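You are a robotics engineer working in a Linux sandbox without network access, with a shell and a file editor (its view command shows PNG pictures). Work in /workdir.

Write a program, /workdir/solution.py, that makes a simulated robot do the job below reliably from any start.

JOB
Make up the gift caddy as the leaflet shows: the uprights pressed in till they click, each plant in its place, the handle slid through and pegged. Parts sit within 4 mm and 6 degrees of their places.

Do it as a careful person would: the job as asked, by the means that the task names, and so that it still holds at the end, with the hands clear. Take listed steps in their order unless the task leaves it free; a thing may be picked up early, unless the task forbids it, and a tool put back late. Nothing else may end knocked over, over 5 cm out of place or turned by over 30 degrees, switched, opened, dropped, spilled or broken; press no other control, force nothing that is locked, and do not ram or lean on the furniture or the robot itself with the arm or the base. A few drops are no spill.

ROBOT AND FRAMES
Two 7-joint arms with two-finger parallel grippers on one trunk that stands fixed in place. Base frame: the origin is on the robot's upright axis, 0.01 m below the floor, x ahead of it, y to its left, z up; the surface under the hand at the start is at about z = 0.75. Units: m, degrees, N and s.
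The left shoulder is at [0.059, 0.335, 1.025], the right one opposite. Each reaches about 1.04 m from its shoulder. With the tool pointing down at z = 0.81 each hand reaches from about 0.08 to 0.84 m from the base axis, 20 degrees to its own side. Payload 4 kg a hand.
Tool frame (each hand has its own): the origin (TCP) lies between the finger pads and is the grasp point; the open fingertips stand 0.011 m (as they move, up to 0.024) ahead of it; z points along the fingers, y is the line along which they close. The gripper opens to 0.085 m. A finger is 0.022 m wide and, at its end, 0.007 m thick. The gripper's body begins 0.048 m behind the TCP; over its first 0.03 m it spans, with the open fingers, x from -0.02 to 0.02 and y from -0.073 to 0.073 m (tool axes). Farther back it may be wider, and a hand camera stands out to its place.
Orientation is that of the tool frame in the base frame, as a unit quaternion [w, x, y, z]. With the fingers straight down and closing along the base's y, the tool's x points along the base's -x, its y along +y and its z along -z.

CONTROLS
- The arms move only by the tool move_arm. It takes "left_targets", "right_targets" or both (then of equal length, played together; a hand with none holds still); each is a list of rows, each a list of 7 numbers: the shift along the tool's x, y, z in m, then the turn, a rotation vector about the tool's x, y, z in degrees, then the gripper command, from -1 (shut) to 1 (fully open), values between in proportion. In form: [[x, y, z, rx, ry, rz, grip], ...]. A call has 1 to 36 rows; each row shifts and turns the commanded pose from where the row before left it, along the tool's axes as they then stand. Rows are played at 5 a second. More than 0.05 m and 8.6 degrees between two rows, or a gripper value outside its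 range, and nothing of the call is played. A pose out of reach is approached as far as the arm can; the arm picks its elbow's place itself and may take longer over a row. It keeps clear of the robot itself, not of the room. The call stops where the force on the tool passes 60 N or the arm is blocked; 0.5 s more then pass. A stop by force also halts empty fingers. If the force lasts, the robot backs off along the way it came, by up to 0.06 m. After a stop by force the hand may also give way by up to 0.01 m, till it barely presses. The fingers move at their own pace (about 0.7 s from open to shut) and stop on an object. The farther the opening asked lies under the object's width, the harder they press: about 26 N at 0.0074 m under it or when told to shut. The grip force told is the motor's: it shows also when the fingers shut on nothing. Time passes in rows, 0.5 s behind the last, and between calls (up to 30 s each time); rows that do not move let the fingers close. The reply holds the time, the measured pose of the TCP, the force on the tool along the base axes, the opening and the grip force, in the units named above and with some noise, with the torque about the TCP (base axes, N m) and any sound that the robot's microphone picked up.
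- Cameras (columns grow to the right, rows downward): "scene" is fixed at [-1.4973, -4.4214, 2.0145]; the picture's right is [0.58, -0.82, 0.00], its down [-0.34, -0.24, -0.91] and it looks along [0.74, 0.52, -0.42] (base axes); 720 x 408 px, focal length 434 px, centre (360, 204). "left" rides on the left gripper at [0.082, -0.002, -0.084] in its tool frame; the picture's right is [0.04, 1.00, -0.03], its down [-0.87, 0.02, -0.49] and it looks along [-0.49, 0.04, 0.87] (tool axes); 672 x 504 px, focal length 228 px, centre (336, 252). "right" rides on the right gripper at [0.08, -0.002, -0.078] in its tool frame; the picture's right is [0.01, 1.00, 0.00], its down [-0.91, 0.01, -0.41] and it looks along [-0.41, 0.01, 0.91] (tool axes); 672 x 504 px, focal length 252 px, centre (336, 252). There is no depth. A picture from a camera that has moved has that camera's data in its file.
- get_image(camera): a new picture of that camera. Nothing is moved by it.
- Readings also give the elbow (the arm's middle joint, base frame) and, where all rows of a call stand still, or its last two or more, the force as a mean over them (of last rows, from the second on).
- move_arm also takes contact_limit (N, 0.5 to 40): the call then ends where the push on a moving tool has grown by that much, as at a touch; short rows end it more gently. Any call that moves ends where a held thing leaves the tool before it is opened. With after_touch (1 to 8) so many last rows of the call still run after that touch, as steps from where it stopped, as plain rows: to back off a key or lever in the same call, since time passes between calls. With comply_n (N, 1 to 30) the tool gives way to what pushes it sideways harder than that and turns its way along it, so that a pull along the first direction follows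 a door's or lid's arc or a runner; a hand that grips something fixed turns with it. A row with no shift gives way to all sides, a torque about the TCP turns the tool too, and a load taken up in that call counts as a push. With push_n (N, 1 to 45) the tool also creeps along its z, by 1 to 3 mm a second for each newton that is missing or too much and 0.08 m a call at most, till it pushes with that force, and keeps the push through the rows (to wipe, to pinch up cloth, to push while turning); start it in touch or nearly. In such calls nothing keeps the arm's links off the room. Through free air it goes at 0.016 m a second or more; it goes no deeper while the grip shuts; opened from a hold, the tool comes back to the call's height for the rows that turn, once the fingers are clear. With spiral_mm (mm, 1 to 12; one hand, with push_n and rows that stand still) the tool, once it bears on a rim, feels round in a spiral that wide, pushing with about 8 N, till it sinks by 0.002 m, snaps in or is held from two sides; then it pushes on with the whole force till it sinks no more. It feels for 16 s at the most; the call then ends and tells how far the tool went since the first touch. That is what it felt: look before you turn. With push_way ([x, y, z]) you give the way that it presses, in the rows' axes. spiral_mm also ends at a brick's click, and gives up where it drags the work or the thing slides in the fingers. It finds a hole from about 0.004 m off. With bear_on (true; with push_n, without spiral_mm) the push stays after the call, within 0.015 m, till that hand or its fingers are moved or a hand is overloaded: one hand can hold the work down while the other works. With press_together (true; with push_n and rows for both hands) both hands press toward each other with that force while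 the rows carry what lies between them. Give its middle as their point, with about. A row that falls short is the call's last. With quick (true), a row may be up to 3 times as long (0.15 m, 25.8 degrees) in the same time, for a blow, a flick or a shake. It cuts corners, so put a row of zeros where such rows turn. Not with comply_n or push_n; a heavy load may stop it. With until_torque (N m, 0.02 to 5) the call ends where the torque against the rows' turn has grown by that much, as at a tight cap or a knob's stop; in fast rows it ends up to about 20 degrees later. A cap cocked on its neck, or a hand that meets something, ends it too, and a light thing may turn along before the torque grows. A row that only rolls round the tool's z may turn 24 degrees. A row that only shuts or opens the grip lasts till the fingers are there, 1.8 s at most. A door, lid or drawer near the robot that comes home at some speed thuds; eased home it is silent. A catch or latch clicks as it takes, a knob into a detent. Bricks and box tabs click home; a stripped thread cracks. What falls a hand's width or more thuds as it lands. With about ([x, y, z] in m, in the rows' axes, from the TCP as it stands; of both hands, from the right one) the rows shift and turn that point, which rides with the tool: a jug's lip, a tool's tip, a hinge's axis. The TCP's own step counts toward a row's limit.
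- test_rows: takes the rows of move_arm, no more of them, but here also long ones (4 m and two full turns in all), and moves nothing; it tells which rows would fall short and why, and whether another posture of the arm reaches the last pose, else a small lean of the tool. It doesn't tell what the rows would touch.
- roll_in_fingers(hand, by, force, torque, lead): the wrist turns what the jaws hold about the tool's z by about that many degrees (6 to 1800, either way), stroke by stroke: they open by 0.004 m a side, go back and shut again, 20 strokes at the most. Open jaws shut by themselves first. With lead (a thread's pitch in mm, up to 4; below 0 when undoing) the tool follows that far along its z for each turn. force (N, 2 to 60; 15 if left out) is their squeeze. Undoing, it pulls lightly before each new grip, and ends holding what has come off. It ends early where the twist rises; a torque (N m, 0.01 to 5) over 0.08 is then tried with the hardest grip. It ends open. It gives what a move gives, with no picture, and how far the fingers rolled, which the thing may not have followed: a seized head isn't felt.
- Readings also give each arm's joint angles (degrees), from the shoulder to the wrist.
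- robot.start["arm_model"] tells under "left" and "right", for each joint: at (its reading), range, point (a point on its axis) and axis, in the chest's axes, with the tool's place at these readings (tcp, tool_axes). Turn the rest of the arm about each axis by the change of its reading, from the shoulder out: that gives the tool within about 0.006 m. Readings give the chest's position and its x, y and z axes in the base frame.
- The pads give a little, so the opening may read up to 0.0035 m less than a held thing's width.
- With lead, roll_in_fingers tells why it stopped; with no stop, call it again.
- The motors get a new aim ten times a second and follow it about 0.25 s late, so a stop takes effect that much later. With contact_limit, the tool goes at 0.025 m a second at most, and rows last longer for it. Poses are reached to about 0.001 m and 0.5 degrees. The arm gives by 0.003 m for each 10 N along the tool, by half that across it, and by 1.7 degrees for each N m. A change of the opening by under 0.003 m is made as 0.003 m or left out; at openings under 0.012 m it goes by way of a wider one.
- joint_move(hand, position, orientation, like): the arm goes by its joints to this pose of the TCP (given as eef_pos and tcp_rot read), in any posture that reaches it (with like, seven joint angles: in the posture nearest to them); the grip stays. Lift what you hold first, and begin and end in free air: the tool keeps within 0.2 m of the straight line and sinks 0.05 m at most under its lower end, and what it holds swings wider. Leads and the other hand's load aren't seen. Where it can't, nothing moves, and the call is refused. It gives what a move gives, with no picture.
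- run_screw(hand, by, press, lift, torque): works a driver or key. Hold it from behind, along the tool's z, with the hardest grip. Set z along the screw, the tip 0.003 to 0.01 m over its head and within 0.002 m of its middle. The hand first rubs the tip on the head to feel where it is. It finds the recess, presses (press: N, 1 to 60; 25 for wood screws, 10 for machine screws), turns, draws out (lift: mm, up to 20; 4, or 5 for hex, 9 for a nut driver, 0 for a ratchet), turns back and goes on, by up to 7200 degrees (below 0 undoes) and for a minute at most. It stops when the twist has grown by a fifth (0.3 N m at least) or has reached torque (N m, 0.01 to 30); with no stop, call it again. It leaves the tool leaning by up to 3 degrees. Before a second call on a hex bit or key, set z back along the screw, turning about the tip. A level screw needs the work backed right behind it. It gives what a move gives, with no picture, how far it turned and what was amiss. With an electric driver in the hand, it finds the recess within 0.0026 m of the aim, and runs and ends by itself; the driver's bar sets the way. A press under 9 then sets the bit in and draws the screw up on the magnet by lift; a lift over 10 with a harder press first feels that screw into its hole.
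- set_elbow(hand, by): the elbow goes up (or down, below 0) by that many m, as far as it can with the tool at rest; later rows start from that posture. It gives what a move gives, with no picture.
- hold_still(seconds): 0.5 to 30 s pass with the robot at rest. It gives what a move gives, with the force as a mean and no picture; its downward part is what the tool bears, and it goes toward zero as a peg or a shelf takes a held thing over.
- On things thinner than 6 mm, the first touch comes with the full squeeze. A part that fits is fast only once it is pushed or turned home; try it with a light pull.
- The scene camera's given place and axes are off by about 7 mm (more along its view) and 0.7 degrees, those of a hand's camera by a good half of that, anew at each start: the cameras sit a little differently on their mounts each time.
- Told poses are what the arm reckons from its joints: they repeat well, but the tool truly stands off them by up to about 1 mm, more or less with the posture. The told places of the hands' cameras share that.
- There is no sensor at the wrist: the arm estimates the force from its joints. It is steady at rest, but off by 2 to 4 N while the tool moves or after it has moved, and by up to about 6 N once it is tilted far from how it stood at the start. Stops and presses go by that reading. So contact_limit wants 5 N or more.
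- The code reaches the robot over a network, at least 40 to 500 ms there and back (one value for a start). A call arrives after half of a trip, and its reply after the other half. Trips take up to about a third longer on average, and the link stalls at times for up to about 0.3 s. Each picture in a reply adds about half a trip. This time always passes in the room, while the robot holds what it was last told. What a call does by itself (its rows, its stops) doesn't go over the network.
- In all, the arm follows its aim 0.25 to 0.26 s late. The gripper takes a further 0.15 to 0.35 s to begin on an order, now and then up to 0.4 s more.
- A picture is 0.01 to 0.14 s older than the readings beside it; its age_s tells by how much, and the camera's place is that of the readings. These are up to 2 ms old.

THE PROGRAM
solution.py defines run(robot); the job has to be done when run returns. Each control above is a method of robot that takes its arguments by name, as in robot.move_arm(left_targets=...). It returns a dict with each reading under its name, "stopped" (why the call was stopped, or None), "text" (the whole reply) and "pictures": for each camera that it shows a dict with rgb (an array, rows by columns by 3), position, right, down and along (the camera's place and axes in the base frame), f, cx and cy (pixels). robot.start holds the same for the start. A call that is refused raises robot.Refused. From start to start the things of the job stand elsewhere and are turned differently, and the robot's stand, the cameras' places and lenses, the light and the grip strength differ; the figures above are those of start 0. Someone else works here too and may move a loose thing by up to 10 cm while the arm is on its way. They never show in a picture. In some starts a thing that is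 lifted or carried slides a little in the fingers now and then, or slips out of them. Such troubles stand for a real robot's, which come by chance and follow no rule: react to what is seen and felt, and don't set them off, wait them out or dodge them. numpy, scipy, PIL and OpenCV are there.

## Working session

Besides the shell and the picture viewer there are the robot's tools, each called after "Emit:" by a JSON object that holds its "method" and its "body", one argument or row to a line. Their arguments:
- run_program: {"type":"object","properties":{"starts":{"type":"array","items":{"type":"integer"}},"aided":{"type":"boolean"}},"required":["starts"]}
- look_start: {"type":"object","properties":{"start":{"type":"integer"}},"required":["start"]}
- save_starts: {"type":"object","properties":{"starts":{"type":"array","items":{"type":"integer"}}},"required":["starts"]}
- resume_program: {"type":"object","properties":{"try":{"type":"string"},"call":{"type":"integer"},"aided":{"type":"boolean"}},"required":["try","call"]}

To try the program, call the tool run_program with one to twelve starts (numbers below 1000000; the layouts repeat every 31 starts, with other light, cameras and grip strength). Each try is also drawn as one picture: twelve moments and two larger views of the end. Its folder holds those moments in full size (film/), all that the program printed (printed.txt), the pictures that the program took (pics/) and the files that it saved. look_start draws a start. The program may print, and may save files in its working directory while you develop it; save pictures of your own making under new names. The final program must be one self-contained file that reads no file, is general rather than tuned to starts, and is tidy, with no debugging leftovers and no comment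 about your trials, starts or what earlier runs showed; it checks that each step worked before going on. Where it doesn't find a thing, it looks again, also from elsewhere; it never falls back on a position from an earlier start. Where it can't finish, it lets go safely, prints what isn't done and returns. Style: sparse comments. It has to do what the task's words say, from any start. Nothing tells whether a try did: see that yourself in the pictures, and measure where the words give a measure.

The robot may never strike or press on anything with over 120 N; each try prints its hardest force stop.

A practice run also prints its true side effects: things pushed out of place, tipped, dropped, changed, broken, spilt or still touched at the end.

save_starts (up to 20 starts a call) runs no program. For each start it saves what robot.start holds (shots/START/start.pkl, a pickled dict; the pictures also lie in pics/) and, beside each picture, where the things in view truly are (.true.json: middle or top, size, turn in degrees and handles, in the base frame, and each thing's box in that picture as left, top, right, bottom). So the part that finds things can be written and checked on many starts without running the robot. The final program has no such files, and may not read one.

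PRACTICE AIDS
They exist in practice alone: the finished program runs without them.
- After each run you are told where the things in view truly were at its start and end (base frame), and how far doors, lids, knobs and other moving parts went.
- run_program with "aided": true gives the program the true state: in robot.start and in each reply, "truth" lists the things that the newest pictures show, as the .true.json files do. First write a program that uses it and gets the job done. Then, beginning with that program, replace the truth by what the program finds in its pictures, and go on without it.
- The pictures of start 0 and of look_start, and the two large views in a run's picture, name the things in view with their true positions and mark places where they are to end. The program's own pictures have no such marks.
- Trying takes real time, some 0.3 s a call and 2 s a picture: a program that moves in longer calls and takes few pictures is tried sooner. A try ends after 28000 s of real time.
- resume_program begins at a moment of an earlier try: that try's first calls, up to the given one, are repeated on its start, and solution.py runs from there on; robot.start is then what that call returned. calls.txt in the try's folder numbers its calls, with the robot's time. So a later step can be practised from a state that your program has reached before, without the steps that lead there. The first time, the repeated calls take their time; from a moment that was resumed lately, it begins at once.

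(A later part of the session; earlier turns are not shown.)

Emit:
{"method": "run_program", "body": {
  "starts": [1,2,3,4,5,6,7,8,9,10,11,12],
  "aided": true
}}

```text
start 1: the program ran to its end; ended at 104 s after 63 calls; force stops 0; side effects: none; picture: runs/013_start1/film.png
truly, at the start (base frame, m): plant caddy middle [0.61, -0.206, 0.753], turned -93.0 degrees; mini heather middle [0.44, 0.011, 0.802], turned -22.0 degrees; mini cyclamen middle [0.604, -0.006, 0.792], turned 125.0 degrees; mini heather middle [0.698, 0.142, 0.8], turned -165.0 degrees; mini heather middle [0.807, 0.125, 0.8], turned -145.0 degrees; mini cyclamen middle [0.498, 0.122, 0.792], turned 52.0 degrees; mini heather middle [0.748, -0.032, 0.802], turned -16.0 degrees; handle peg middle [0.491, -0.299, 0.755], turned -123.0 degrees; handle peg middle [0.6, -0.457, 0.755], turned -27.0 degrees; handle bar middle [0.44, -0.33, 0.744], turned -97.0 degrees; handle upright middle [0.524, -0.45, 0.83], turned -108.0 degrees; handle upright middle [0.506, -0.512, 0.83], turned 74.0 degrees; parts holder middle [0.504, -0.522, 0.747], turned -106.0 degrees
truly, at the end (base frame, m): plant caddy middle [0.61, -0.206, 0.753], turned -93.0 degrees; mini heather middle [0.44, 0.011, 0.802], turned -22.0 degrees; mini cyclamen middle [0.604, -0.006, 0.792], turned 125.0 degrees; mini heather middle [0.698, 0.142, 0.8], turned -165.0 degrees; mini heather middle [0.807, 0.125, 0.8], turned -145.0 degrees; mini cyclamen middle [0.498, 0.122, 0.792], turned 52.0 degrees; mini heather middle [0.748, -0.032, 0.802], turned -16.0 degrees; handle peg middle [0.491, -0.299, 0.755], turned -123.0 degrees; handle peg middle [0.6, -0.457, 0.755], turned -27.0 degrees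; handle bar middle [0.44, -0.33, 0.744], turned -97.0 degrees; handle upright middle [0.524, -0.45, 0.83], turned -108.0 degrees; handle upright middle [0.506, -0.512, 0.83], turned 74.0 degrees; baby pumpkin middle [0.504, 0.616, 0.752], turned 33.0 degrees; card punnet right front ear middle [0.532, 0.733, 0.735], turned to 0.0 degrees (shut 90.0, open 0.0)
truly, parts that move: card punnet right front ear turns from 90 (shut) to 0 (open) degrees: 0 at the start, 0 to 0 on the way, 0 at the end; card punnet right inner wall turns from 90 (shut) to 0 (open) degrees: -0 at the start, -0 to -0 on the way, -0 at the end; card punnet right wall top turns from 90 (shut) to 0 (open) degrees: -0 at the start, -0 to -0 on the way, -0 at the end
l None w 2.6 [25.  1.  1.] [-92  24 -52  74  19  90 -17] [-1  3 -4 -1  3  1 -1] dq 157 t 8.7 err 0.4 0.26
r None w 2.5 [40.  1.  1.] [ -52   26 -104  105   50   79   99] [ 3  0  5 -1  1 -1  1] dq 50 t 3.4 err 0.7 0.11
r None w 2.8 [25.  1.  1.] [ -1  24 -54  81  31  77 122] [ 1  1  1 -1  0  0  0] dq 48 t 3.0 err 0.3 0.13
r None w 2.9 [10.  1.  1.] [ 20  38 -14  44  13 100  72] [ 0  0  1  1  0 -1  0] dq 50 t 3.5 err 0.9 0.21
r None w 3.0 [10.  1.  1.] [  3  38 -14  44  10  94 -13] [-1  0  0  1  0 -1  0] dq 84 t 5.2 err 0.5 0.16
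r None w 2.6 [10.  1.  1.] [-22  44 -12  32   9 105   5] [ 0  0  2  1 -2 -1  1] dq 24 t 2.2 err 0.2 0.26
r None w 2.5 [10.  1.  1.] [-34  45 -12  32   1 106 -74] [-1  0 -1  1  1 -1  0] dq 80 t 4.9 err 0.5 0.22
r None w 2.6 [25.  1.  1.] [ -72   23  -56   82   13   77 -142] [ 3  0  6 -1 -2  0  3] dq 66 t 4.2 err 0.3 0.14
r None w 2.6 [25.  1.  1.] [-92  24 -51  74  19  90 -17] [-1  3 -4 -1  3  1 -2] dq 121 t 7.0 err 0.5 0.19
l None w 2.2 [-35.  -1.   1.] [-133  -24  -96   92  -36   83 -100] [-3 -2  3 -1 -2  3  5] dq 77 t 4.7 err 0.4 0.05
l None w 2.9 [10.  1.  1.] [-18  35 -15  50   3  96 -88] [-1  0 -1  0  1  0  0] dq 117 t 6.1 err 0.5 0.32
l None w 3.0 [10.  1.  1.] [ 11  41 -13  38  10  96 -19] [ 0  0  1  1 -1 -1  0] dq 70 t 4.5 err 0.1 0.44
l None w 2.9 [10.  1.  1.] [ 25  39 -13  45  10  98  66] [-1  0  0  1  0 -1  0] dq 85 t 5.2 err 0.4 0.28
l None w 2.9 [10.  1.  1.] [ 34  34 -15  56  16  86 128] [ 0  0  1  1 -1 -1  0] dq 62 t 4.1 err 0.9 0.20
l None w 2.5 [40.  1.  1.] [-16  28 -90  98  54  85  85] [ 2  0  4 -1  0 -2  1] dq 71 t 4.0 err 0.1 0.12
l None w 2.6 [25.  1.  1.] [-92  24 -52  74  19  90 -17] [-1  3 -4 -1  3  1 -2] dq 105 t 6.2 err 0.8 0.15

start 2: the program ran to its end; ended at 118 s after 63 calls; force stops 0; side effects: none; picture: runs/013_start2/film.png
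truly, at the start (base frame, m): plant caddy middle [0.67, -0.259, 0.751], turned 161.0 degrees; mini heather middle [0.777, 0.13, 0.802], turned 49.0 degrees; mini cyclamen middle [0.553, -0.082, 0.791], turned 157.0 degrees; mini heather middle [0.683, -0.007, 0.799], turned -106.0 degrees; mini heather middle [0.567, 0.01, 0.799], turned -166.0 degrees; mini cyclamen middle [0.64, 0.167, 0.791], turned -147.0 degrees; mini heather middle [0.71, -0.08, 0.802], turned -33.0 degrees; handle peg middle [0.661, -0.405, 0.752], turned 97.0 degrees; handle peg middle [0.609, -0.362, 0.752], turned 20.0 degrees; handle bar middle [0.451, -0.136, 0.741], turned -103.0 degrees; handle upright middle [0.522, -0.445, 0.831], turned 90.0 degrees; handle upright middle [0.522, -0.512, 0.831], turned 90.0 degrees; parts holder middle [0.522, -0.522, 0.744], turned -90.0 degrees
truly, at the end (base frame, m): plant caddy middle [0.67, -0.259, 0.751], turned 161.0 degrees; mini heather middle [0.777, 0.13, 0.802], turned 49.0 degrees; mini cyclamen middle [0.553, -0.082, 0.791], turned 157.0 degrees; mini heather middle [0.683, -0.007, 0.799], turned -106.0 degrees; mini heather middle [0.567, 0.01, 0.799], turned -166.0 degrees; mini cyclamen middle [0.64, 0.167, 0.791], turned -147.0 degrees; mini heather middle [0.71, -0.08, 0.802], turned -33.0 degrees; handle peg middle [0.661, -0.405, 0.752], turned 97.0 degrees; handle peg middle [0.609, -0.362, 0.752], turned 20.0 degrees; handle bar middle [0.451, -0.136, 0.741], turned -103.0 degrees; handle upright middle [0.522, -0.445, 0.831], turned 90.0 degrees; handle upright middle [0.522, -0.512, 0.831], turned 90.0 degrees; baby pumpkin middle [0.525, 0.6, 0.749], turned 97.0 degrees
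l None w 2.6 [25.  1.  1.] [-92  24 -52  74  19  90 -17] [-1  2 -2 -1  2  0 -1] dq 161 t 9.0 err 0.2 0.26
r None w 2.5 [40.  1.  1.] [ -52   26 -104  105   50   79   99] [ 3  0  5 -1  1 -1  1] dq 43 t 3.1 err 0.7 0.26
r None w 2.8 [25.  1.  1.] [ -1  24 -54  81  31  77 122] [ 1  1  1 -1  0  0  1] dq 48 t 3.7 err 0.9 0.19
r None w 2.9 [10.  1.  1.] [ 20  38 -14  44  13 100  72] [ 0  0  1  1 -1 -1  1] dq 50 t 3.9 err 0.3 0.16
r None w 3.0 [10.  1.  1.] [  3  38 -14  44  10  94 -13] [ 0  0  0  1  0 -1  0] dq 84 t 5.7 err 0.4 0.12
r None w 2.6 [10.  1.  1.] [-22  44 -12  32   9 105   5] [ 0 -1  3  2 -2 -1  1] dq 25 t 2.7 err 0.9 0.37
r None w 2.5 [10.  1.  1.] [-34  45 -12  32   1 106 -74] [ 0  0  1  1 -1 -1  1] dq 80 t 5.4 err 0.6 0.14
r None w 2.6 [25.  1.  1.] [ -72   23  -56   82   13   77 -142] [ 4  0  7 -1 -2  0  3] dq 66 t 4.7 err 0.4 0.25
r None w 2.6 [25.  1.  1.] [-92  24 -51  74  19  90 -17] [-1  3 -3 -1  3  0 -2] dq 121 t 7.6 err 0.4 0.28
l None w 2.2 [-35.  -1.   1.] [-133  -24  -96   92  -36   83 -100] [-3 -2  2 -1 -1  3  4] dq 79 t 4.9 err 0.4 0.27
l None w 2.9 [10.  1.  1.] [-18  35 -14  50   3  96 -88] [-2  0 -3  0  1  0  0] dq 116 t 6.6 err 0.5 0.17
l None w 2.9 [10.  1.  1.] [ 11  41 -13  38  10  96 -19] [-1  0 -1  1  0  0  0] dq 70 t 4.9 err 0.5 0.31
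l None w 2.9 [10.  1.  1.] [ 25  39 -13  44  10  98  66] [-1  0 -1  1  0 -1  0] dq 85 t 5.7 err 0.1 0.11
l None w 2.9 [10.  1.  1.] [ 34  34 -15  56  16  86 128] [-1  0 -1  1  1 -1  0] dq 62 t 4.6 err 0.5 0.23
l None w 2.5 [40.  1.  1.] [-16  28 -90  97  54  85  85] [ 2  0  4 -1  0 -2  1] dq 70 t 4.6 err 0.3 0.19
l None w 2.6 [25.  1.  1.] [-92  24 -52  74  19  90 -17] [-1  2 -2 -1  2  0 -1] dq 104 t 6.6 err 0.6 0.28

start 3: the program ran to its end; ended at 102 s after 63 calls; force stops 0; side effects: none; picture: runs/013_start3/film.png
truly, at the start (base frame, m): plant caddy middle [0.734, -0.163, 0.766], turned 89.0 degrees; mini heather middle [0.577, -0.23, 0.818], turned -30.0 degrees; mini cyclamen middle [0.539, 0.066, 0.807], turned -176.0 degrees; mini heather middle [0.788, 0.115, 0.815], turned 59.0 degrees; mini heather middle [0.724, 0.224, 0.815], turned -171.0 degrees; mini cyclamen middle [0.585, -0.014, 0.807], turned -49.0 degrees; mini heather middle [0.66, 0.022, 0.818], turned -120.0 degrees; handle peg middle [0.732, -0.423, 0.768], turned 46.0 degrees; handle peg middle [0.56, -0.381, 0.768], turned 33.0 degrees; handle bar middle [0.519, -0.2, 0.756], turned -83.0 degrees; handle upright middle [0.641, -0.42, 0.848], turned 99.0 degrees; handle upright middle [0.652, -0.488, 0.848], turned 99.0 degrees; parts holder middle [0.653, -0.498, 0.759], turned -81.0 degrees
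truly, at the end (base frame, m): plant caddy middle [0.734, -0.163, 0.766], turned 89.0 degrees; mini heather middle [0.577, -0.23, 0.818], turned -30.0 degrees; mini cyclamen middle [0.539, 0.066, 0.807], turned -176.0 degrees; mini heather middle [0.788, 0.115, 0.815], turned 59.0 degrees; mini heather middle [0.724, 0.224, 0.815], turned -171.0 degrees; mini cyclamen middle [0.585, -0.014, 0.807], turned -49.0 degrees; mini heather middle [0.66, 0.022, 0.818], turned -120.0 degrees; handle peg middle [0.732, -0.423, 0.768], turned 46.0 degrees; handle peg middle [0.56, -0.381, 0.768], turned 33.0 degrees; handle bar middle [0.519, -0.2, 0.756], turned -83.0 degrees; handle upright middle [0.641, -0.42, 0.848], turned 99.0 degrees; handle upright middle [0.652, -0.488, 0.848], turned 99.0 degrees; baby pumpkin middle [0.461, 0.616, 0.764], turned 99.0 degrees; card punnet right front ear middle [0.479, 0.762, 0.747], turned to 0.0 degrees (shut 90.0, open 0.0); card punnet front wall middle [0.466, 0.885, 0.747], turned to -0.0 degrees (shut 90.0, open 0.0)
truly, parts that move: card punnet right front ear turns from 90 (shut) to 0 (open) degrees: 0 at the start, 0 to 0 on the way, 0 at the end; card punnet front wall turns from 90 (shut) to 0 (open) degrees: -0 at the start, -0 to -0 on the way, -0 at the end; card punnet right inner wall turns from 90 (shut) to 0 (open) degrees: -0 at the start, -0 to -0 on the way, -0 at the end
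l None w 2.6 [25.  1.  1.] [-92  24 -52  74  19  90 -17] [-1  3 -4 -1  3  0 -2] dq 166 t 9.1 err 0.7 0.26
r None w 2.5 [40.  1.  1.] [ -52   26 -104  105   50   79   99] [ 2  1  4 -1  1 -2  1] dq 41 t 2.9 err 0.4 0.15
r None w 2.8 [25.  1.  1.] [ -1  24 -53  80  31  77 122] [ 1  1  1 -1  0  0  0] dq 49 t 3.0 err 0.4 0.23
r None w 2.9 [10.  1.  1.] [ 20  38 -14  44  13 100  72] [-1  0  0  1  0 -1  0] dq 50 t 3.4 err 0.6 0.28
r None w 3.0 [10.  1.  1.] [  3  38 -14  43  10  94 -13] [ 0 -1  2  1 -2 -1  1] dq 83 t 5.1 err 0.7 0.32
r None w 2.6 [10.  1.  1.] [-22  44 -12  32   9 105   5] [ 0  0  2  0 -2  0  1] dq 25 t 2.0 err 0.8 0.29
r None w 2.5 [10.  1.  1.] [-34  45 -12  32   1 106 -74] [-1  0  0  1  0 -1  1] dq 80 t 4.8 err 0.1 0.26
r None w 2.6 [25.  1.  1.] [ -72   23  -56   82   13   77 -142] [ 3  0  6 -1 -2 -1  3] dq 66 t 4.1 err 0.3 0.28
r None w 2.6 [25.  1.  1.] [-92  24 -51  74  19  90 -17] [-2  3 -5 -1  4  1 -2] dq 121 t 7.0 err 0.6 0.11
l None w 2.2 [-35.  -1.   1.] [-133  -24  -96   92  -36   83 -100] [-4 -2  2 -1 -2  3  4] dq 78 t 4.8 err 0.2 0.18
l None w 2.9 [10.  1.  1.] [-18  35 -15  50   3  96 -88] [-1  0  0  0  0  0  0] dq 118 t 6.0 err 0.3 0.13
l None w 3.0 [10.  1.  1.] [ 11  41 -13  38  10  96 -19] [-1  0  0  1  0 -1  0] dq 70 t 4.3 err 0.9 0.12
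l None w 2.9 [10.  1.  1.] [ 25  39 -13  45  10  98  66] [-1  0 -1  1  1 -1  0] dq 84 t 5.2 err 0.3 0.24
l None w 2.9 [10.  1.  1.] [ 34  34 -15  56  16  86 128] [ 0  0  1  1 -1 -1  1] dq 63 t 3.9 err 0.8 0.21
l None w 2.5 [40.  1.  1.] [-16  28 -90  97  54  85  85] [ 2  0  4 -1  0 -2  1] dq 72 t 3.9 err 0.1 0.27
l None w 2.6 [25.  1.  1.] [-92  24 -52  74  19  90 -17] [-1  3 -3 -1  3  1 -2] dq 104 t 6.1 err 0.4 0.11

start 4: the program ran to its end; ended at 104 s after 63 calls; force stops 0; side effects: none; picture: runs/013_start4/film.png
truly, at the start (base frame, m): plant caddy middle [0.686, -0.099, 0.763], turned -117.0 degrees; mini heather middle [0.599, 0.227, 0.812], turned -127.0 degrees; mini cyclamen middle [0.498, 0.219, 0.801], turned 99.0 degrees; mini heather middle [0.571, 0.117, 0.809], turned -173.0 degrees; mini heather middle [0.466, 0.331, 0.809], turned 178.0 degrees; mini cyclamen middle [0.617, 0.372, 0.801], turned -77.0 degrees; mini heather middle [0.685, 0.236, 0.812], turned -96.0 degrees; handle peg middle [0.474, -0.179, 0.765], turned -136.0 degrees; handle peg middle [0.751, -0.394, 0.765], turned 41.0 degrees; handle bar middle [0.512, -0.083, 0.753], turned -81.0 degrees; handle upright middle [0.511, -0.337, 0.84], turned 119.0 degrees; handle upright middle [0.541, -0.393, 0.84], turned 119.0 degrees; parts holder middle [0.546, -0.402, 0.756], turned -61.0 degrees
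truly, at the end (base frame, m): plant caddy middle [0.686, -0.099, 0.763], turned -117.0 degrees; mini heather middle [0.599, 0.227, 0.812], turned -127.0 degrees; mini cyclamen middle [0.498, 0.219, 0.801], turned 99.0 degrees; mini heather middle [0.571, 0.117, 0.809], turned -173.0 degrees; mini heather middle [0.466, 0.331, 0.809], turned 178.0 degrees; mini cyclamen middle [0.617, 0.372, 0.801], turned -77.0 degrees; mini heather middle [0.685, 0.236, 0.812], turned -96.0 degrees; handle peg middle [0.474, -0.179, 0.765], turned -136.0 degrees; handle peg middle [0.751, -0.394, 0.765], turned 41.0 degrees; handle bar middle [0.512, -0.083, 0.753], turned -81.0 degrees; handle upright middle [0.511, -0.337, 0.84], turned 119.0 degrees; handle upright middle [0.541, -0.393, 0.84], turned 119.0 degrees; baby pumpkin middle [0.48, 0.697, 0.762], turned 126.0 degrees; card punnet right inner wall middle [0.492, 0.799, 0.745], turned to -0.0 degrees (shut 90.0, open 0.0); card punnet right wall top middle [0.488, 0.828, 0.745], turned to -0.0 degrees (shut 90.0, open 0.0); card punnet right outer wall middle [0.485, 0.857, 0.745], turned to 0.0 degrees (shut 90.0, open 0.0)
truly, parts that move: card punnet right inner wall turns from 90 (shut) to 0 (open) degrees: -0 at the start, -0 to -0 on the way, -0 at the end; card punnet right wall top turns from 90 (shut) to 0 (open) degrees: -0 at the start, -0 to -0 on the way, -0 at the end; card punnet right outer wall turns from 90 (shut) to 0 (open) degrees: 0 at the start, 0 to 0 on the way, 0 at the end
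l None w 2.6 [25.  1.  1.] [-92  24 -51  74  19  90 -17] [-1  3 -3 -1  3  1 -1] dq 150 t 8.3 err 0.3 0.30
r None w 2.5 [40.  1.  1.] [ -52   26 -104  105   50   79   98] [ 2  1  4 -1  1 -1  1] dq 61 t 3.4 err 0.4 0.16
r None w 2.8 [25.  1.  1.] [ -1  24 -53  81  31  77 122] [ 1  1  1  0  0 -1  0] dq 48 t 3.0 err 0.2 0.18
r None w 2.9 [10.  1.  1.] [ 20  38 -14  44  13 100  72] [-1  0 -1  1  0 -1  0] dq 50 t 3.4 err 0.1 0.16
r None w 3.0 [10.  1.  1.] [  3  38 -14  44  10  93 -13] [ 0  0  1  1 -1 -1  1] dq 84 t 5.1 err 0.5 0.17
r None w 2.6 [10.  1.  1.] [-22  44 -12  32   9 105   5] [ 1  0  4  1 -3 -1  1] dq 24 t 2.8 err 0.9 0.26
r None w 2.5 [10.  1.  1.] [-34  45 -12  32   1 106 -74] [ 0  0  2  0 -1  0  1] dq 80 t 4.9 err 0.8 0.20
r None w 2.6 [25.  1.  1.] [ -72   23  -56   82   13   77 -142] [ 3  0  6 -1 -2  0  3] dq 66 t 4.2 err 0.7 0.10
r None w 2.6 [25.  1.  1.] [-92  24 -52  74  19  90 -17] [-1  3 -3 -2  3  1 -2] dq 121 t 6.9 err 0.2 0.36
l None w 2.2 [-35.  -1.   1.] [-133  -24  -96   92  -36   83 -100] [-4 -2  2 -1 -2  3  5] dq 78 t 4.6 err 0.5 0.25
l None w 2.9 [10.  1.  1.] [-18  35 -15  50   3  96 -88] [-1  0 -1  0  0  0  0] dq 117 t 6.1 err 0.5 0.31
l None w 3.0 [10.  1.  1.] [ 11  41 -13  38  10  96 -19] [ 0  0  0  1  0 -1  0] dq 70 t 4.4 err 0.4 0.04
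l None w 2.9 [10.  1.  1.] [ 24  39 -13  45  10  98  66] [-1  0 -2  1  1 -1 -1] dq 84 t 5.1 err 0.3 0.25
l None w 2.9 [10.  1.  1.] [ 34  33 -15  56  16  86 128] [-1  0 -1  1  1  0  0] dq 62 t 4.0 err 0.5 0.28
l None w 2.5 [40.  1.  1.] [-16  28 -90  98  54  85  85] [ 2  0  4 -1  0 -2  1] dq 69 t 3.9 err 0.6 0.12
l None w 2.6 [25.  1.  1.] [-92  24 -51  74  19  90 -17] [ 0  3 -3 -2  3  1 -1] dq 104 t 6.1 err 0.6 0.26

start 5: the program ran to its end; ended at 111 s after 63 calls; force stops 0; side effects: none; picture: runs/013_start5/film.png
truly, at the start (base frame, m): plant caddy middle [0.532, -0.196, 0.753], turned 86.0 degrees; mini heather middle [0.666, 0.136, 0.806], turned 52.0 degrees; mini cyclamen middle [0.497, 0.081, 0.795], turned -98.0 degrees; mini heather middle [0.553, 0.019, 0.803], turned 137.0 degrees; mini heather middle [0.683, 0.216, 0.803], turned 109.0 degrees; mini cyclamen middle [0.395, 0.076, 0.795], turned 10.0 degrees; mini heather middle [0.492, 0.192, 0.806], turned 60.0 degrees; handle peg middle [0.407, -0.66, 0.755], turned 146.0 degrees; handle peg middle [0.455, -0.613, 0.755], turned -52.0 degrees; handle bar middle [0.401, -0.133, 0.743], turned 75.0 degrees; handle upright middle [0.62, -0.406, 0.837], turned 53.0 degrees; handle upright middle [0.578, -0.461, 0.837], turned 53.0 degrees; parts holder middle [0.572, -0.469, 0.746], turned -127.0 degrees
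truly, at the end (base frame, m): plant caddy middle [0.532, -0.196, 0.753], turned 86.0 degrees; mini heather middle [0.666, 0.136, 0.806], turned 52.0 degrees; mini cyclamen middle [0.497, 0.081, 0.795], turned -98.0 degrees; mini heather middle [0.553, 0.019, 0.803], turned 137.0 degrees; mini heather middle [0.683, 0.216, 0.803], turned 109.0 degrees; mini cyclamen middle [0.395, 0.076, 0.795], turned 10.0 degrees; mini heather middle [0.492, 0.192, 0.806], turned 60.0 degrees; handle peg middle [0.407, -0.66, 0.755], turned 146.0 degrees; handle peg middle [0.455, -0.613, 0.755], turned -52.0 degrees; handle bar middle [0.401, -0.133, 0.743], turned 75.0 degrees; handle upright middle [0.62, -0.406, 0.837], turned 53.0 degrees; handle upright middle [0.578, -0.461, 0.837], turned 53.0 degrees; corner cap middle [0.338, -1.077, 0.85], turned -96.0 degrees; card punnet right front ear middle [0.525, 0.788, 0.733], turned to 0.0 degrees (shut 90.0, open 0.0)
truly, parts that move: card punnet right front ear turns from 90 (shut) to 0 (open) degrees: 0 at the start, 0 to 0 on the way, 0 at the end
l None w 2.6 [25.  1.  1.] [-92  24 -51  74  19  90 -17] [-1  3 -3 -1  3  0 -1] dq 164 t 9.1 err 0.8 0.11
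r None w 2.5 [40.  1.  1.] [ -52   26 -104  105   50   79   99] [ 3  1  4 -1  1 -1  1] dq 42 t 3.0 err 0.4 0.26
r None w 2.8 [25.  1.  1.] [ -1  24 -54  81  31  77 122] [ 1  1  1 -1  0  0  1] dq 48 t 3.3 err 1.1 0.25
r None w 2.9 [10.  1.  1.] [ 20  38 -14  44  13 100  72] [-1  0  0  1  0 -1  1] dq 50 t 3.7 err 0.3 0.35
r None w 3.0 [10.  1.  1.] [  3  38 -14  44  10  93 -13] [ 0  0  1  1 -1 -1  1] dq 84 t 5.4 err 0.0 0.23
r None w 2.6 [10.  1.  1.] [-22  43 -12  32   9 105   5] [ 0  0  3  1 -3 -1  1] dq 25 t 2.2 err 1.1 0.29
r None w 2.5 [10.  1.  1.] [-34  45 -12  32   1 106 -74] [ 0  0  1  0 -1  0  1] dq 80 t 5.2 err 0.8 0.07
r None w 2.6 [25.  1.  1.] [ -72   23  -56   82   13   77 -142] [ 3  0  6 -1 -2 -1  3] dq 66 t 4.5 err 0.6 0.34
r None w 2.6 [25.  1.  1.] [-92  24 -52  74  19  90 -17] [ 2  1  3 -1  0  0  1] dq 124 t 7.5 err 0.6 0.19
l None w 2.2 [-35.  -1.   1.] [-133  -24  -96   92  -36   83 -100] [-3 -2  2 -1 -2  2  4] dq 78 t 4.8 err 1.0 0.23
l None w 2.9 [10.  1.  1.] [-18  35 -14  50   3  96 -88] [-1  0  0  0  0  0  0] dq 117 t 6.4 err 0.4 0.41
l None w 2.9 [10.  1.  1.] [ 11  41 -13  38  10  96 -19] [ 0  0  0  1  0 -1  0] dq 70 t 4.6 err 0.2 0.17
l None w 2.9 [10.  1.  1.] [ 25  39 -13  44  10  98  66] [-1  0 -1  1  1 -1  0] dq 85 t 5.4 err 0.4 0.18
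l None w 2.9 [10.  1.  1.] [ 34  34 -15  56  16  86 128] [-1  0 -1  1  1 -1  0] dq 62 t 4.2 err 0.4 0.21
l None w 2.5 [40.  1.  1.] [-16  28 -90  97  54  85  85] [ 2  0  4 -1  0 -2  1] dq 70 t 4.3 err 0.7 0.19
l None w 2.6 [25.  1.  1.] [-92  24 -51  74  19  90 -17] [-1  3 -3 -2  3  1 -1] dq 104 t 6.4 err 0.5 0.15

start 6: the program ran to its end; ended at 124 s after 63 calls; force stops 0; side effects: none; picture: runs/013_start6/film.png
truly, at the start (base frame, m): plant caddy middle [0.64, -0.187, 0.753], turned 134.0 degrees; mini heather middle [0.613, 0.13, 0.805], turned -142.0 degrees; mini cyclamen middle [0.627, 0.264, 0.794], turned -149.0 degrees; mini heather middle [0.645, 0.013, 0.802], turned -165.0 degrees; mini heather middle [0.776, 0.147, 0.802], turned -36.0 degrees; mini cyclamen middle [0.537, 0.282, 0.794], turned 156.0 degrees; mini heather middle [0.528, 0.11, 0.805], turned -31.0 degrees; handle peg middle [0.463, -0.374, 0.754], turned -4.0 degrees; handle bar middle [0.452, -0.188, 0.742], turned -96.0 degrees; handle upright middle [0.552, -0.388, 0.835], turned 100.0 degrees; handle upright middle [0.564, -0.456, 0.835], turned 100.0 degrees; parts holder middle [0.566, -0.466, 0.745], turned -80.0 degrees
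truly, at the end (base frame, m): plant caddy middle [0.64, -0.187, 0.753], turned 134.0 degrees; mini heather middle [0.613, 0.13, 0.805], turned -142.0 degrees; mini cyclamen middle [0.627, 0.264, 0.794], turned -149.0 degrees; mini heather middle [0.645, 0.013, 0.802], turned -165.0 degrees; mini heather middle [0.776, 0.147, 0.802], turned -36.0 degrees; mini cyclamen middle [0.537, 0.282, 0.794], turned 156.0 degrees; mini heather middle [0.528, 0.11, 0.805], turned -31.0 degrees; handle peg middle [0.671, -0.492, 0.754], turned 137.0 degrees; handle peg middle [0.463, -0.374, 0.754], turned -4.0 degrees; handle bar middle [0.452, -0.188, 0.742], turned -96.0 degrees; handle upright middle [0.552, -0.388, 0.835], turned 100.0 degrees; handle upright middle [0.564, -0.456, 0.835], turned 100.0 degrees
l None w 2.6 [25.  1.  1.] [-92  24 -51  74  19  90 -17] [-1  3 -3 -1  3  0 -2] dq 164 t 9.3 err 0.6 0.15
r None w 2.5 [40.  1.  1.] [ -52   26 -104  105   50   79   99] [ 3  1  4 -1  1 -1  1] dq 38 t 3.0 err 0.6 0.20
r None w 2.8 [25.  1.  1.] [ -1  24 -54  81  31  77 122] [ 1  1  1 -1  0  0  1] dq 48 t 3.8 err 0.4 0.17
r None w 2.9 [10.  1.  1.] [ 20  38 -14  44  13 100  72] [-1  0  0  1  0 -1  1] dq 50 t 4.2 err 0.8 0.30
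r None w 3.0 [10.  1.  1.] [  3  38 -14  44  10  94 -13] [ 1  0  2  0 -1  0  1] dq 84 t 5.8 err 0.7 0.30
r None w 2.6 [10.  1.  1.] [-22  44 -12  32   9 105   5] [ 0  0  2  0 -2  0  1] dq 26 t 2.8 err 0.4 0.12
r None w 2.5 [10.  1.  1.] [-34  45 -12  32   1 106 -74] [0 0 0 0 0 0 0] dq 80 t 5.6 err 0.6 0.27
r None w 2.6 [25.  1.  1.] [ -72   23  -56   82   13   77 -142] [ 3  0  6 -1 -2  0  3] dq 66 t 4.9 err 0.4 0.15
r None w 2.6 [25.  1.  1.] [-92  24 -52  74  19  90 -17] [-1  3 -4 -1  3  1 -2] dq 121 t 7.7 err 0.5 0.28
l None w 2.2 [-35.  -1.   1.] [-133  -24  -96   92  -36   83 -100] [-3 -2  2 -1 -1  3  4] dq 78 t 5.0 err 0.3 0.28
l None w 2.9 [10.  1.  1.] [-18  35 -14  50   3  96 -88] [0 0 0 0 0 0 1] dq 118 t 6.8 err 0.5 0.15
l None w 3.0 [10.  1.  1.] [ 11  41 -13  38  10  96 -19] [-1  0 -1  1  1 -1  0] dq 69 t 5.1 err 1.0 0.18
l None w 2.9 [10.  1.  1.] [ 24  39 -13  45  10  98  66] [-1 -1  0  2  0 -1  0] dq 85 t 5.8 err 0.9 0.32
l None w 2.9 [10.  1.  1.] [ 34  34 -15  56  16  86 128] [-1  0 -1  1  0 -1  0] dq 62 t 4.7 err 0.8 0.25
l None w 2.5 [40.  1.  1.] [-16  28 -90  98  54  85  85] [ 2  0  4 -1  0 -2  1] dq 69 t 4.8 err 0.3 0.14
l None w 2.6 [25.  1.  1.] [-92  24 -51  74  19  90 -17] [-1  3 -4 -1  3  0 -2] dq 105 t 7.0 err 0.6 0.28

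start 7: the program ran to its end; ended at 133 s after 63 calls; force stops 0; side effects: none; picture: runs/013_start7/film.png
truly, at the start (base frame, m): plant caddy middle [0.724, -0.287, 0.754], turned -91.0 degrees; mini heather middle [0.777, 0.186, 0.805], turned -177.0 degrees; mini cyclamen middle [0.571, 0.05, 0.794], turned -55.0 degrees; mini heather middle [0.607, 0.158, 0.802], turned 173.0 degrees; mini heather middle [0.72, 0.089, 0.802], turned -114.0 degrees; mini cyclamen middle [0.825, -0.018, 0.794], turned 103.0 degrees; mini heather middle [0.67, -0.089, 0.805], turned 114.0 degrees; handle peg middle [0.587, -0.71, 0.756], turned -159.0 degrees; handle peg middle [0.644, -0.525, 0.756], turned 54.0 degrees; handle bar middle [0.566, -0.3, 0.744], turned -83.0 degrees; handle upright middle [0.736, -0.475, 0.835], turned 82.0 degrees; handle upright middle [0.73, -0.542, 0.835], turned 84.0 degrees; parts holder middle [0.729, -0.552, 0.747], turned -96.0 degrees
truly, at the end (base frame, m): plant caddy middle [0.724, -0.287, 0.754], turned -91.0 degrees; mini heather middle [0.777, 0.186, 0.805], turned -177.0 degrees; mini cyclamen middle [0.571, 0.05, 0.794], turned -55.0 degrees; mini heather middle [0.607, 0.158, 0.802], turned 173.0 degrees; mini heather middle [0.72, 0.089, 0.802], turned -114.0 degrees; mini cyclamen middle [0.825, -0.018, 0.794], turned 103.0 degrees; mini heather middle [0.67, -0.089, 0.805], turned 114.0 degrees; handle peg middle [0.587, -0.71, 0.756], turned -159.0 degrees; handle peg middle [0.644, -0.525, 0.756], turned 54.0 degrees; handle bar middle [0.566, -0.3, 0.744], turned -83.0 degrees; handle upright middle [0.736, -0.475, 0.835], turned 82.0 degrees; handle upright middle [0.73, -0.542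, 0.835], turned 84.0 degrees
truly, parts that move: card punnet right inner wall turns from 90 (shut) to 0 (open) degrees: -0 at the start, -0 to -0 on the way, -0 at the end; card punnet right wall top turns from 90 (shut) to 0 (open) degrees: -0 at the start, -0 to -0 on the way, -0 at the end
l None w 2.6 [25.  1.  1.] [-92  24 -52  74  19  90 -17] [-1  3 -3 -1  3  1 -1] dq 160 t 9.1 err 0.6 0.30
r None w 2.3 [40.  1. -1.] [ -52   26 -104  105 -130  -79  -81] [ 1 -1  6 -1 -1  4  3] dq 169 t 11.0 err 0.4 0.30
r None w 2.4 [40.  1. -1.] [  -9   31  -73   81 -137  -84  -67] [ 2  0  3 -1  0  1  1] dq 43 t 3.3 err 0.4 0.09
r None w 2.9 [10.  1.  1.] [ 20  38 -14  44  13 100  72] [ 0  0  1  1 -1 -1  0] dq 181 t 10.8 err 0.3 0.14
r None w 3.0 [10.  1.  1.] [  3  38 -14  44  10  94 -13] [ 0  0  1  0 -1  0  1] dq 84 t 5.7 err 0.8 0.22
r None w 2.6 [10.  1.  1.] [-22  44 -12  32   9 105   5] [ 0  0  4  0 -3 -1  1] dq 25 t 2.7 err 0.6 0.27
r None w 2.5 [10.  1.  1.] [-34  45 -12  32   1 106 -74] [-1  0  0  0  0 -1  1] dq 80 t 5.4 err 0.8 0.29
r None w 2.6 [25.  1.  1.] [ -72   23  -56   82   13   77 -142] [ 3  0  6 -1 -2 -1  3] dq 66 t 4.8 err 0.2 0.10
r None w 2.6 [25.  1.  1.] [-92  24 -51  74  19  90 -17] [-1  3 -4 -2  3  1 -2] dq 121 t 7.5 err 0.5 0.34
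l None w 2.2 [-35.  -1.   1.] [-133  -24  -96   92  -36   83 -100] [-3 -2  2 -1 -2  3  4] dq 78 t 4.8 err 0.9 0.20
l None w 2.9 [10.  1.  1.] [-18  35 -15  50   3  96 -88] [-1  0  0  0  0  0  0] dq 117 t 6.6 err 0.4 0.20
l None w 2.9 [10.  1.  1.] [ 11  41 -13  38  10  96 -19] [-1  0  0  1  0 -1  0] dq 70 t 5.0 err 0.5 0.23
l None w 2.9 [10.  1.  1.] [ 25  39 -13  44  10  98  66] [-1  0  0  1  0  0  0] dq 85 t 5.7 err 0.5 0.24
l None w 2.9 [10.  1.  1.] [ 34  34 -15  56  16  86 128] [-1  0  0  1  0 -1  0] dq 62 t 4.6 err 0.3 0.35
l None w 2.5 [40.  1.  1.] [-16  28 -90  97  54  85  85] [ 2  0  4 -1  0 -2  1] dq 71 t 4.5 err 0.5 0.26
l None w 2.6 [25.  1.  1.] [-92  24 -52  74  19  90 -17] [-1  3 -3 -1  3  1 -2] dq 104 t 6.6 err 0.5 0.11

start 8: the program ran to its end; ended at 135 s after 63 calls; force stops 0; side effects: none; picture: runs/013_start8/film.png
truly, at the start (base frame, m): plant caddy middle [0.568, -0.139, 0.75], turned -83.0 degrees; mini heather middle [0.631, 0.057, 0.8], turned -45.0 degrees; mini cyclamen middle [0.527, 0.342, 0.789], turned 71.0 degrees; mini heather middle [0.559, 0.045, 0.797], turned 40.0 degrees; mini heather middle [0.748, 0.23, 0.797], turned -6.0 degrees; mini cyclamen middle [0.584, 0.203, 0.789], turned -59.0 degrees; mini heather middle [0.437, 0.266, 0.8], turned 21.0 degrees; handle peg middle [0.68, -0.322, 0.752], turned 147.0 degrees; handle peg middle [0.709, -0.239, 0.752], turned 132.0 degrees; handle bar middle [0.436, -0.118, 0.74], turned -85.0 degrees; handle upright middle [0.545, -0.396, 0.829], turned 83.0 degrees; handle upright middle [0.536, -0.461, 0.829], turned 83.0 degrees; parts holder middle [0.535, -0.471, 0.743], turned -97.0 degrees; leaflet middle [0.917, -0.163, 0.871], turned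 -72.0 degrees
truly, at the end (base frame, m): plant caddy middle [0.568, -0.139, 0.75], turned -83.0 degrees; mini heather middle [0.631, 0.057, 0.8], turned -45.0 degrees; mini cyclamen middle [0.527, 0.342, 0.789], turned 71.0 degrees; mini heather middle [0.559, 0.045, 0.797], turned 40.0 degrees; mini heather middle [0.748, 0.23, 0.797], turned -6.0 degrees; mini cyclamen middle [0.584, 0.203, 0.789], turned -59.0 degrees; mini heather middle [0.437, 0.266, 0.8], turned 21.0 degrees; handle peg middle [0.68, -0.322, 0.752], turned 147.0 degrees; handle peg middle [0.709, -0.239, 0.752], turned 132.0 degrees; handle bar middle [0.436, -0.118, 0.74], turned -85.0 degrees; handle upright middle [0.545, -0.396, 0.829], turned 83.0 degrees; handle upright middle [0.536, -0.461, 0.829], turned 83.0 degrees; card punnet right front ear middle [0.423, 0.827, 0.732], turned to 0.0 degrees (shut 90.0, open 0.0); baby pumpkin middle [0.489, 0.691, 0.749], turned 60.0 degrees; card punnet right inner wall middle [0.507, 0.768, 0.732], turned to -0.0 degrees (shut 90.0, open 0.0); card punnet right wall top middle [0.505, 0.797, 0.732], turned to -0.0 degrees (shut 90.0, open 0.0)
truly, parts that move: card punnet right front ear turns from 90 (shut) to 0 (open) degrees: 0 at the start, 0 to 0 on the way, 0 at the end; card punnet right inner wall turns from 90 (shut) to 0 (open) degrees: -0 at the start, -0 to -0 on the way, -0 at the end; card punnet right outer wall turns from 90 (shut) to 0 (open) degrees: 0 at the start, 0 to 0 on the way, 0 at the end; card punnet right wall top turns from 90 (shut) to 0 (open) degrees: -0 at the start, -0 to -0 on the way, -0 at the end
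l None w 2.6 [25.  1.  1.] [-92  24 -51  74  19  90 -17] [-1  2 -2 -1  2  0 -1] dq 164 t 9.4 err 0.6 0.11
r None w 2.5 [40.  1.  1.] [ -52   26 -104  105   50   79   99] [ 2  1  4 -1  1 -2  1] dq 54 t 3.7 err 0.5 0.24
r None w 2.8 [25.  1.  1.] [ -1  24 -53  80  31  77 122] [ 0  1  1  0  0 -1  0] dq 49 t 4.2 err 0.3 0.28
r None w 2.9 [10.  1.  1.] [ 20  38 -14  44  13 100  72] [-1  0 -1  1  0 -1  0] dq 50 t 4.5 err 0.5 0.32
r None w 3.0 [10.  1.  1.] [  3  38 -14  43  10  94 -13] [ 0  0  2  1 -1 -1  1] dq 83 t 6.0 err 0.4 0.23
r None w 2.6 [10.  1.  1.] [-22  44 -12  32   9 105   5] [ 0  0  2  0 -2  0  1] dq 25 t 3.7 err 1.3 0.35
r None w 2.5 [10.  1.  1.] [-34  45 -12  32   1 106 -74] [ 0  0  1  0 -1  0  1] dq 80 t 6.0 err 0.3 0.18
r None w 2.6 [25.  1.  1.] [ -72   23  -56   82   13   77 -142] [ 3  0  6 -1 -2  0  3] dq 66 t 5.4 err 0.7 0.24
r None w 2.6 [25.  1.  1.] [-92  24 -52  74  19  90 -17] [-1  3 -4 -1  3  1 -2] dq 121 t 7.9 err 0.6 0.28
l None w 2.2 [-35.  -1.   1.] [-133  -24  -96   92  -36   83 -100] [-3 -2  2 -1 -2  3  4] dq 78 t 5.1 err 0.3 0.13
l None w 2.9 [10.  1.  1.] [-18  35 -14  50   3  96 -88] [-1  0 -1  0  1  0  0] dq 117 t 7.1 err 1.1 0.21
l None w 2.9 [10.  1.  1.] [ 11  41 -13  38  10  96 -19] [ 0  0  1  1  0 -1  0] dq 70 t 5.4 err 1.1 0.12
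l None w 2.9 [10.  1.  1.] [ 24  39 -13  45  10  98  66] [-1  0 -1  1  1 -1  0] dq 84 t 6.1 err 0.5 0.23
l None w 2.9 [10.  1.  1.] [ 34  34 -15  56  16  86 128] [-1  0  0  1  0 -1  0] dq 62 t 5.1 err 0.4 0.30
l None w 2.5 [40.  1.  1.] [-16  28 -90  98  54  85  85] [ 2  0  4 -1  0 -2  1] dq 70 t 5.2 err 0.8 0.24
l None w 2.6 [25.  1.  1.] [-92  24 -51  74  19  90 -17] [ 0  3 -3 -2  3  1 -1] dq 104 t 7.3 err 0.5 0.22

start 9: the program ran to its end; ended at 110 s after 63 calls; force stops 0; side effects: none; picture: runs/013_start9/film.png
truly, at the start (base frame, m): plant caddy middle [0.655, -0.126, 0.753], turned 94.0 degrees; mini heather middle [0.686, 0.151, 0.805], turned 75.0 degrees; mini cyclamen middle [0.494, 0.12, 0.794], turned 71.0 degrees; mini heather middle [0.598, 0.111, 0.802], turned 154.0 degrees; mini heather middle [0.633, 0.321, 0.802], turned 177.0 degrees; mini cyclamen middle [0.69, 0.057, 0.794], turned -81.0 degrees; mini heather middle [0.719, 0.262, 0.805], turned 178.0 degrees; handle peg middle [0.53, -0.53, 0.754], turned 10.0 degrees; handle peg middle [0.607, -0.373, 0.754], turned -66.0 degrees; handle bar middle [0.49, -0.135, 0.742], turned -86.0 degrees; handle upright middle [0.713, -0.327, 0.835], turned 89.0 degrees; handle upright middle [0.711, -0.396, 0.835], turned 89.0 degrees
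truly, at the end (base frame, m): plant caddy middle [0.655, -0.126, 0.753], turned 94.0 degrees; mini heather middle [0.686, 0.151, 0.805], turned 75.0 degrees; mini cyclamen middle [0.494, 0.12, 0.794], turned 71.0 degrees; mini heather middle [0.598, 0.111, 0.802], turned 154.0 degrees; mini heather middle [0.633, 0.321, 0.802], turned 177.0 degrees; mini cyclamen middle [0.69, 0.057, 0.794], turned -81.0 degrees; mini heather middle [0.719, 0.262, 0.805], turned 178.0 degrees; handle peg middle [0.53, -0.53, 0.754], turned 10.0 degrees; handle peg middle [0.607, -0.373, 0.754], turned -66.0 degrees; handle bar middle [0.49, -0.135, 0.742], turned -86.0 degrees; handle upright middle [0.713, -0.327, 0.835], turned 89.0 degrees; handle upright middle [0.711, -0.396, 0.835], turned 89.0 degrees; baby pumpkin middle [0.479, 0.677, 0.75], turned 20.0 degrees; card punnet right front ear middle [0.513, 0.829, 0.733], turned to 0.0 degrees (shut 90.0, open 0.0)
truly, parts that move: card punnet right front ear turns from 90 (shut) to 0 (open) degrees: 0 at the start, 0 to 0 on the way, 0 at the end
l None w 2.6 [25.  1.  1.] [-92  24 -51  74  19  90 -17] [-1  3 -3 -1  3  1 -1] dq 163 t 9.0 err 0.6 0.26
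r None w 2.5 [40.  1.  1.] [ -52   26 -104  105   50   79   99] [ 3  1  4 -1  1 -1  1] dq 60 t 3.5 err 0.4 0.20
r None w 2.8 [25.  1.  1.] [ -1  24 -53  80  31  77 122] [ 1  1  1 -1  0  0  1] dq 48 t 3.2 err 1.3 0.27
r None w 2.9 [10.  1.  1.] [ 20  38 -14  44  13 100  72] [-1 -1  0  2  0 -1  0] dq 50 t 3.6 err 0.9 0.29
r None w 3.0 [10.  1.  1.] [  3  38 -14  43  10  94 -13] [ 1  0  2  1 -1 -1  1] dq 84 t 5.3 err 0.4 0.30
r None w 2.6 [10.  1.  1.] [-22  44 -12  32   9 105   5] [ 0  0  2  1 -2 -1  1] dq 26 t 2.9 err 1.0 0.12
r None w 2.5 [10.  1.  1.] [-34  45 -12  32   1 106 -74] [-1  0 -1  0  1  0  0] dq 80 t 5.0 err 0.7 0.14
r None w 2.6 [25.  1.  1.] [ -72   23  -56   82   13   77 -142] [ 3  0  6 -1 -2 -1  3] dq 66 t 4.4 err 1.0 0.18
r None w 2.6 [25.  1.  1.] [-92  24 -51  74  19  90 -17] [-1  3 -4 -1  4  1 -2] dq 121 t 7.2 err 0.3 0.28
l None w 2.2 [-35.  -1.   1.] [-133  -24  -96   92  -36   83 -100] [-3 -1  2 -1 -1  2  4] dq 78 t 4.8 err 0.7 0.36
l None w 2.9 [10.  1.  1.] [-18  35 -14  50   3  96 -88] [-1  0  0  0  0  0  1] dq 117 t 6.2 err 0.3 0.23
l None w 2.9 [10.  1.  1.] [ 11  41 -13  38  10  96 -19] [ 0  0  1  1  0 -1  1] dq 70 t 4.5 err 0.5 0.26
l None w 2.9 [10.  1.  1.] [ 24  39 -13  44  10  98  66] [-1  0 -2  1  1 -1  0] dq 84 t 5.3 err 0.6 0.24
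l None w 2.9 [10.  1.  1.] [ 34  34 -15  56  16  86 128] [0 0 0 0 0 0 0] dq 62 t 4.2 err 0.2 0.24
l None w 2.5 [40.  1.  1.] [-16  28 -90  97  54  85  85] [ 2  0  4 -1  0 -2  1] dq 70 t 4.1 err 0.1 0.16
l None w 2.6 [25.  1.  1.] [-92  24 -51  74  19  90 -17] [-1  3 -3 -2  3  1 -1] dq 105 t 6.3 err 0.6 0.11

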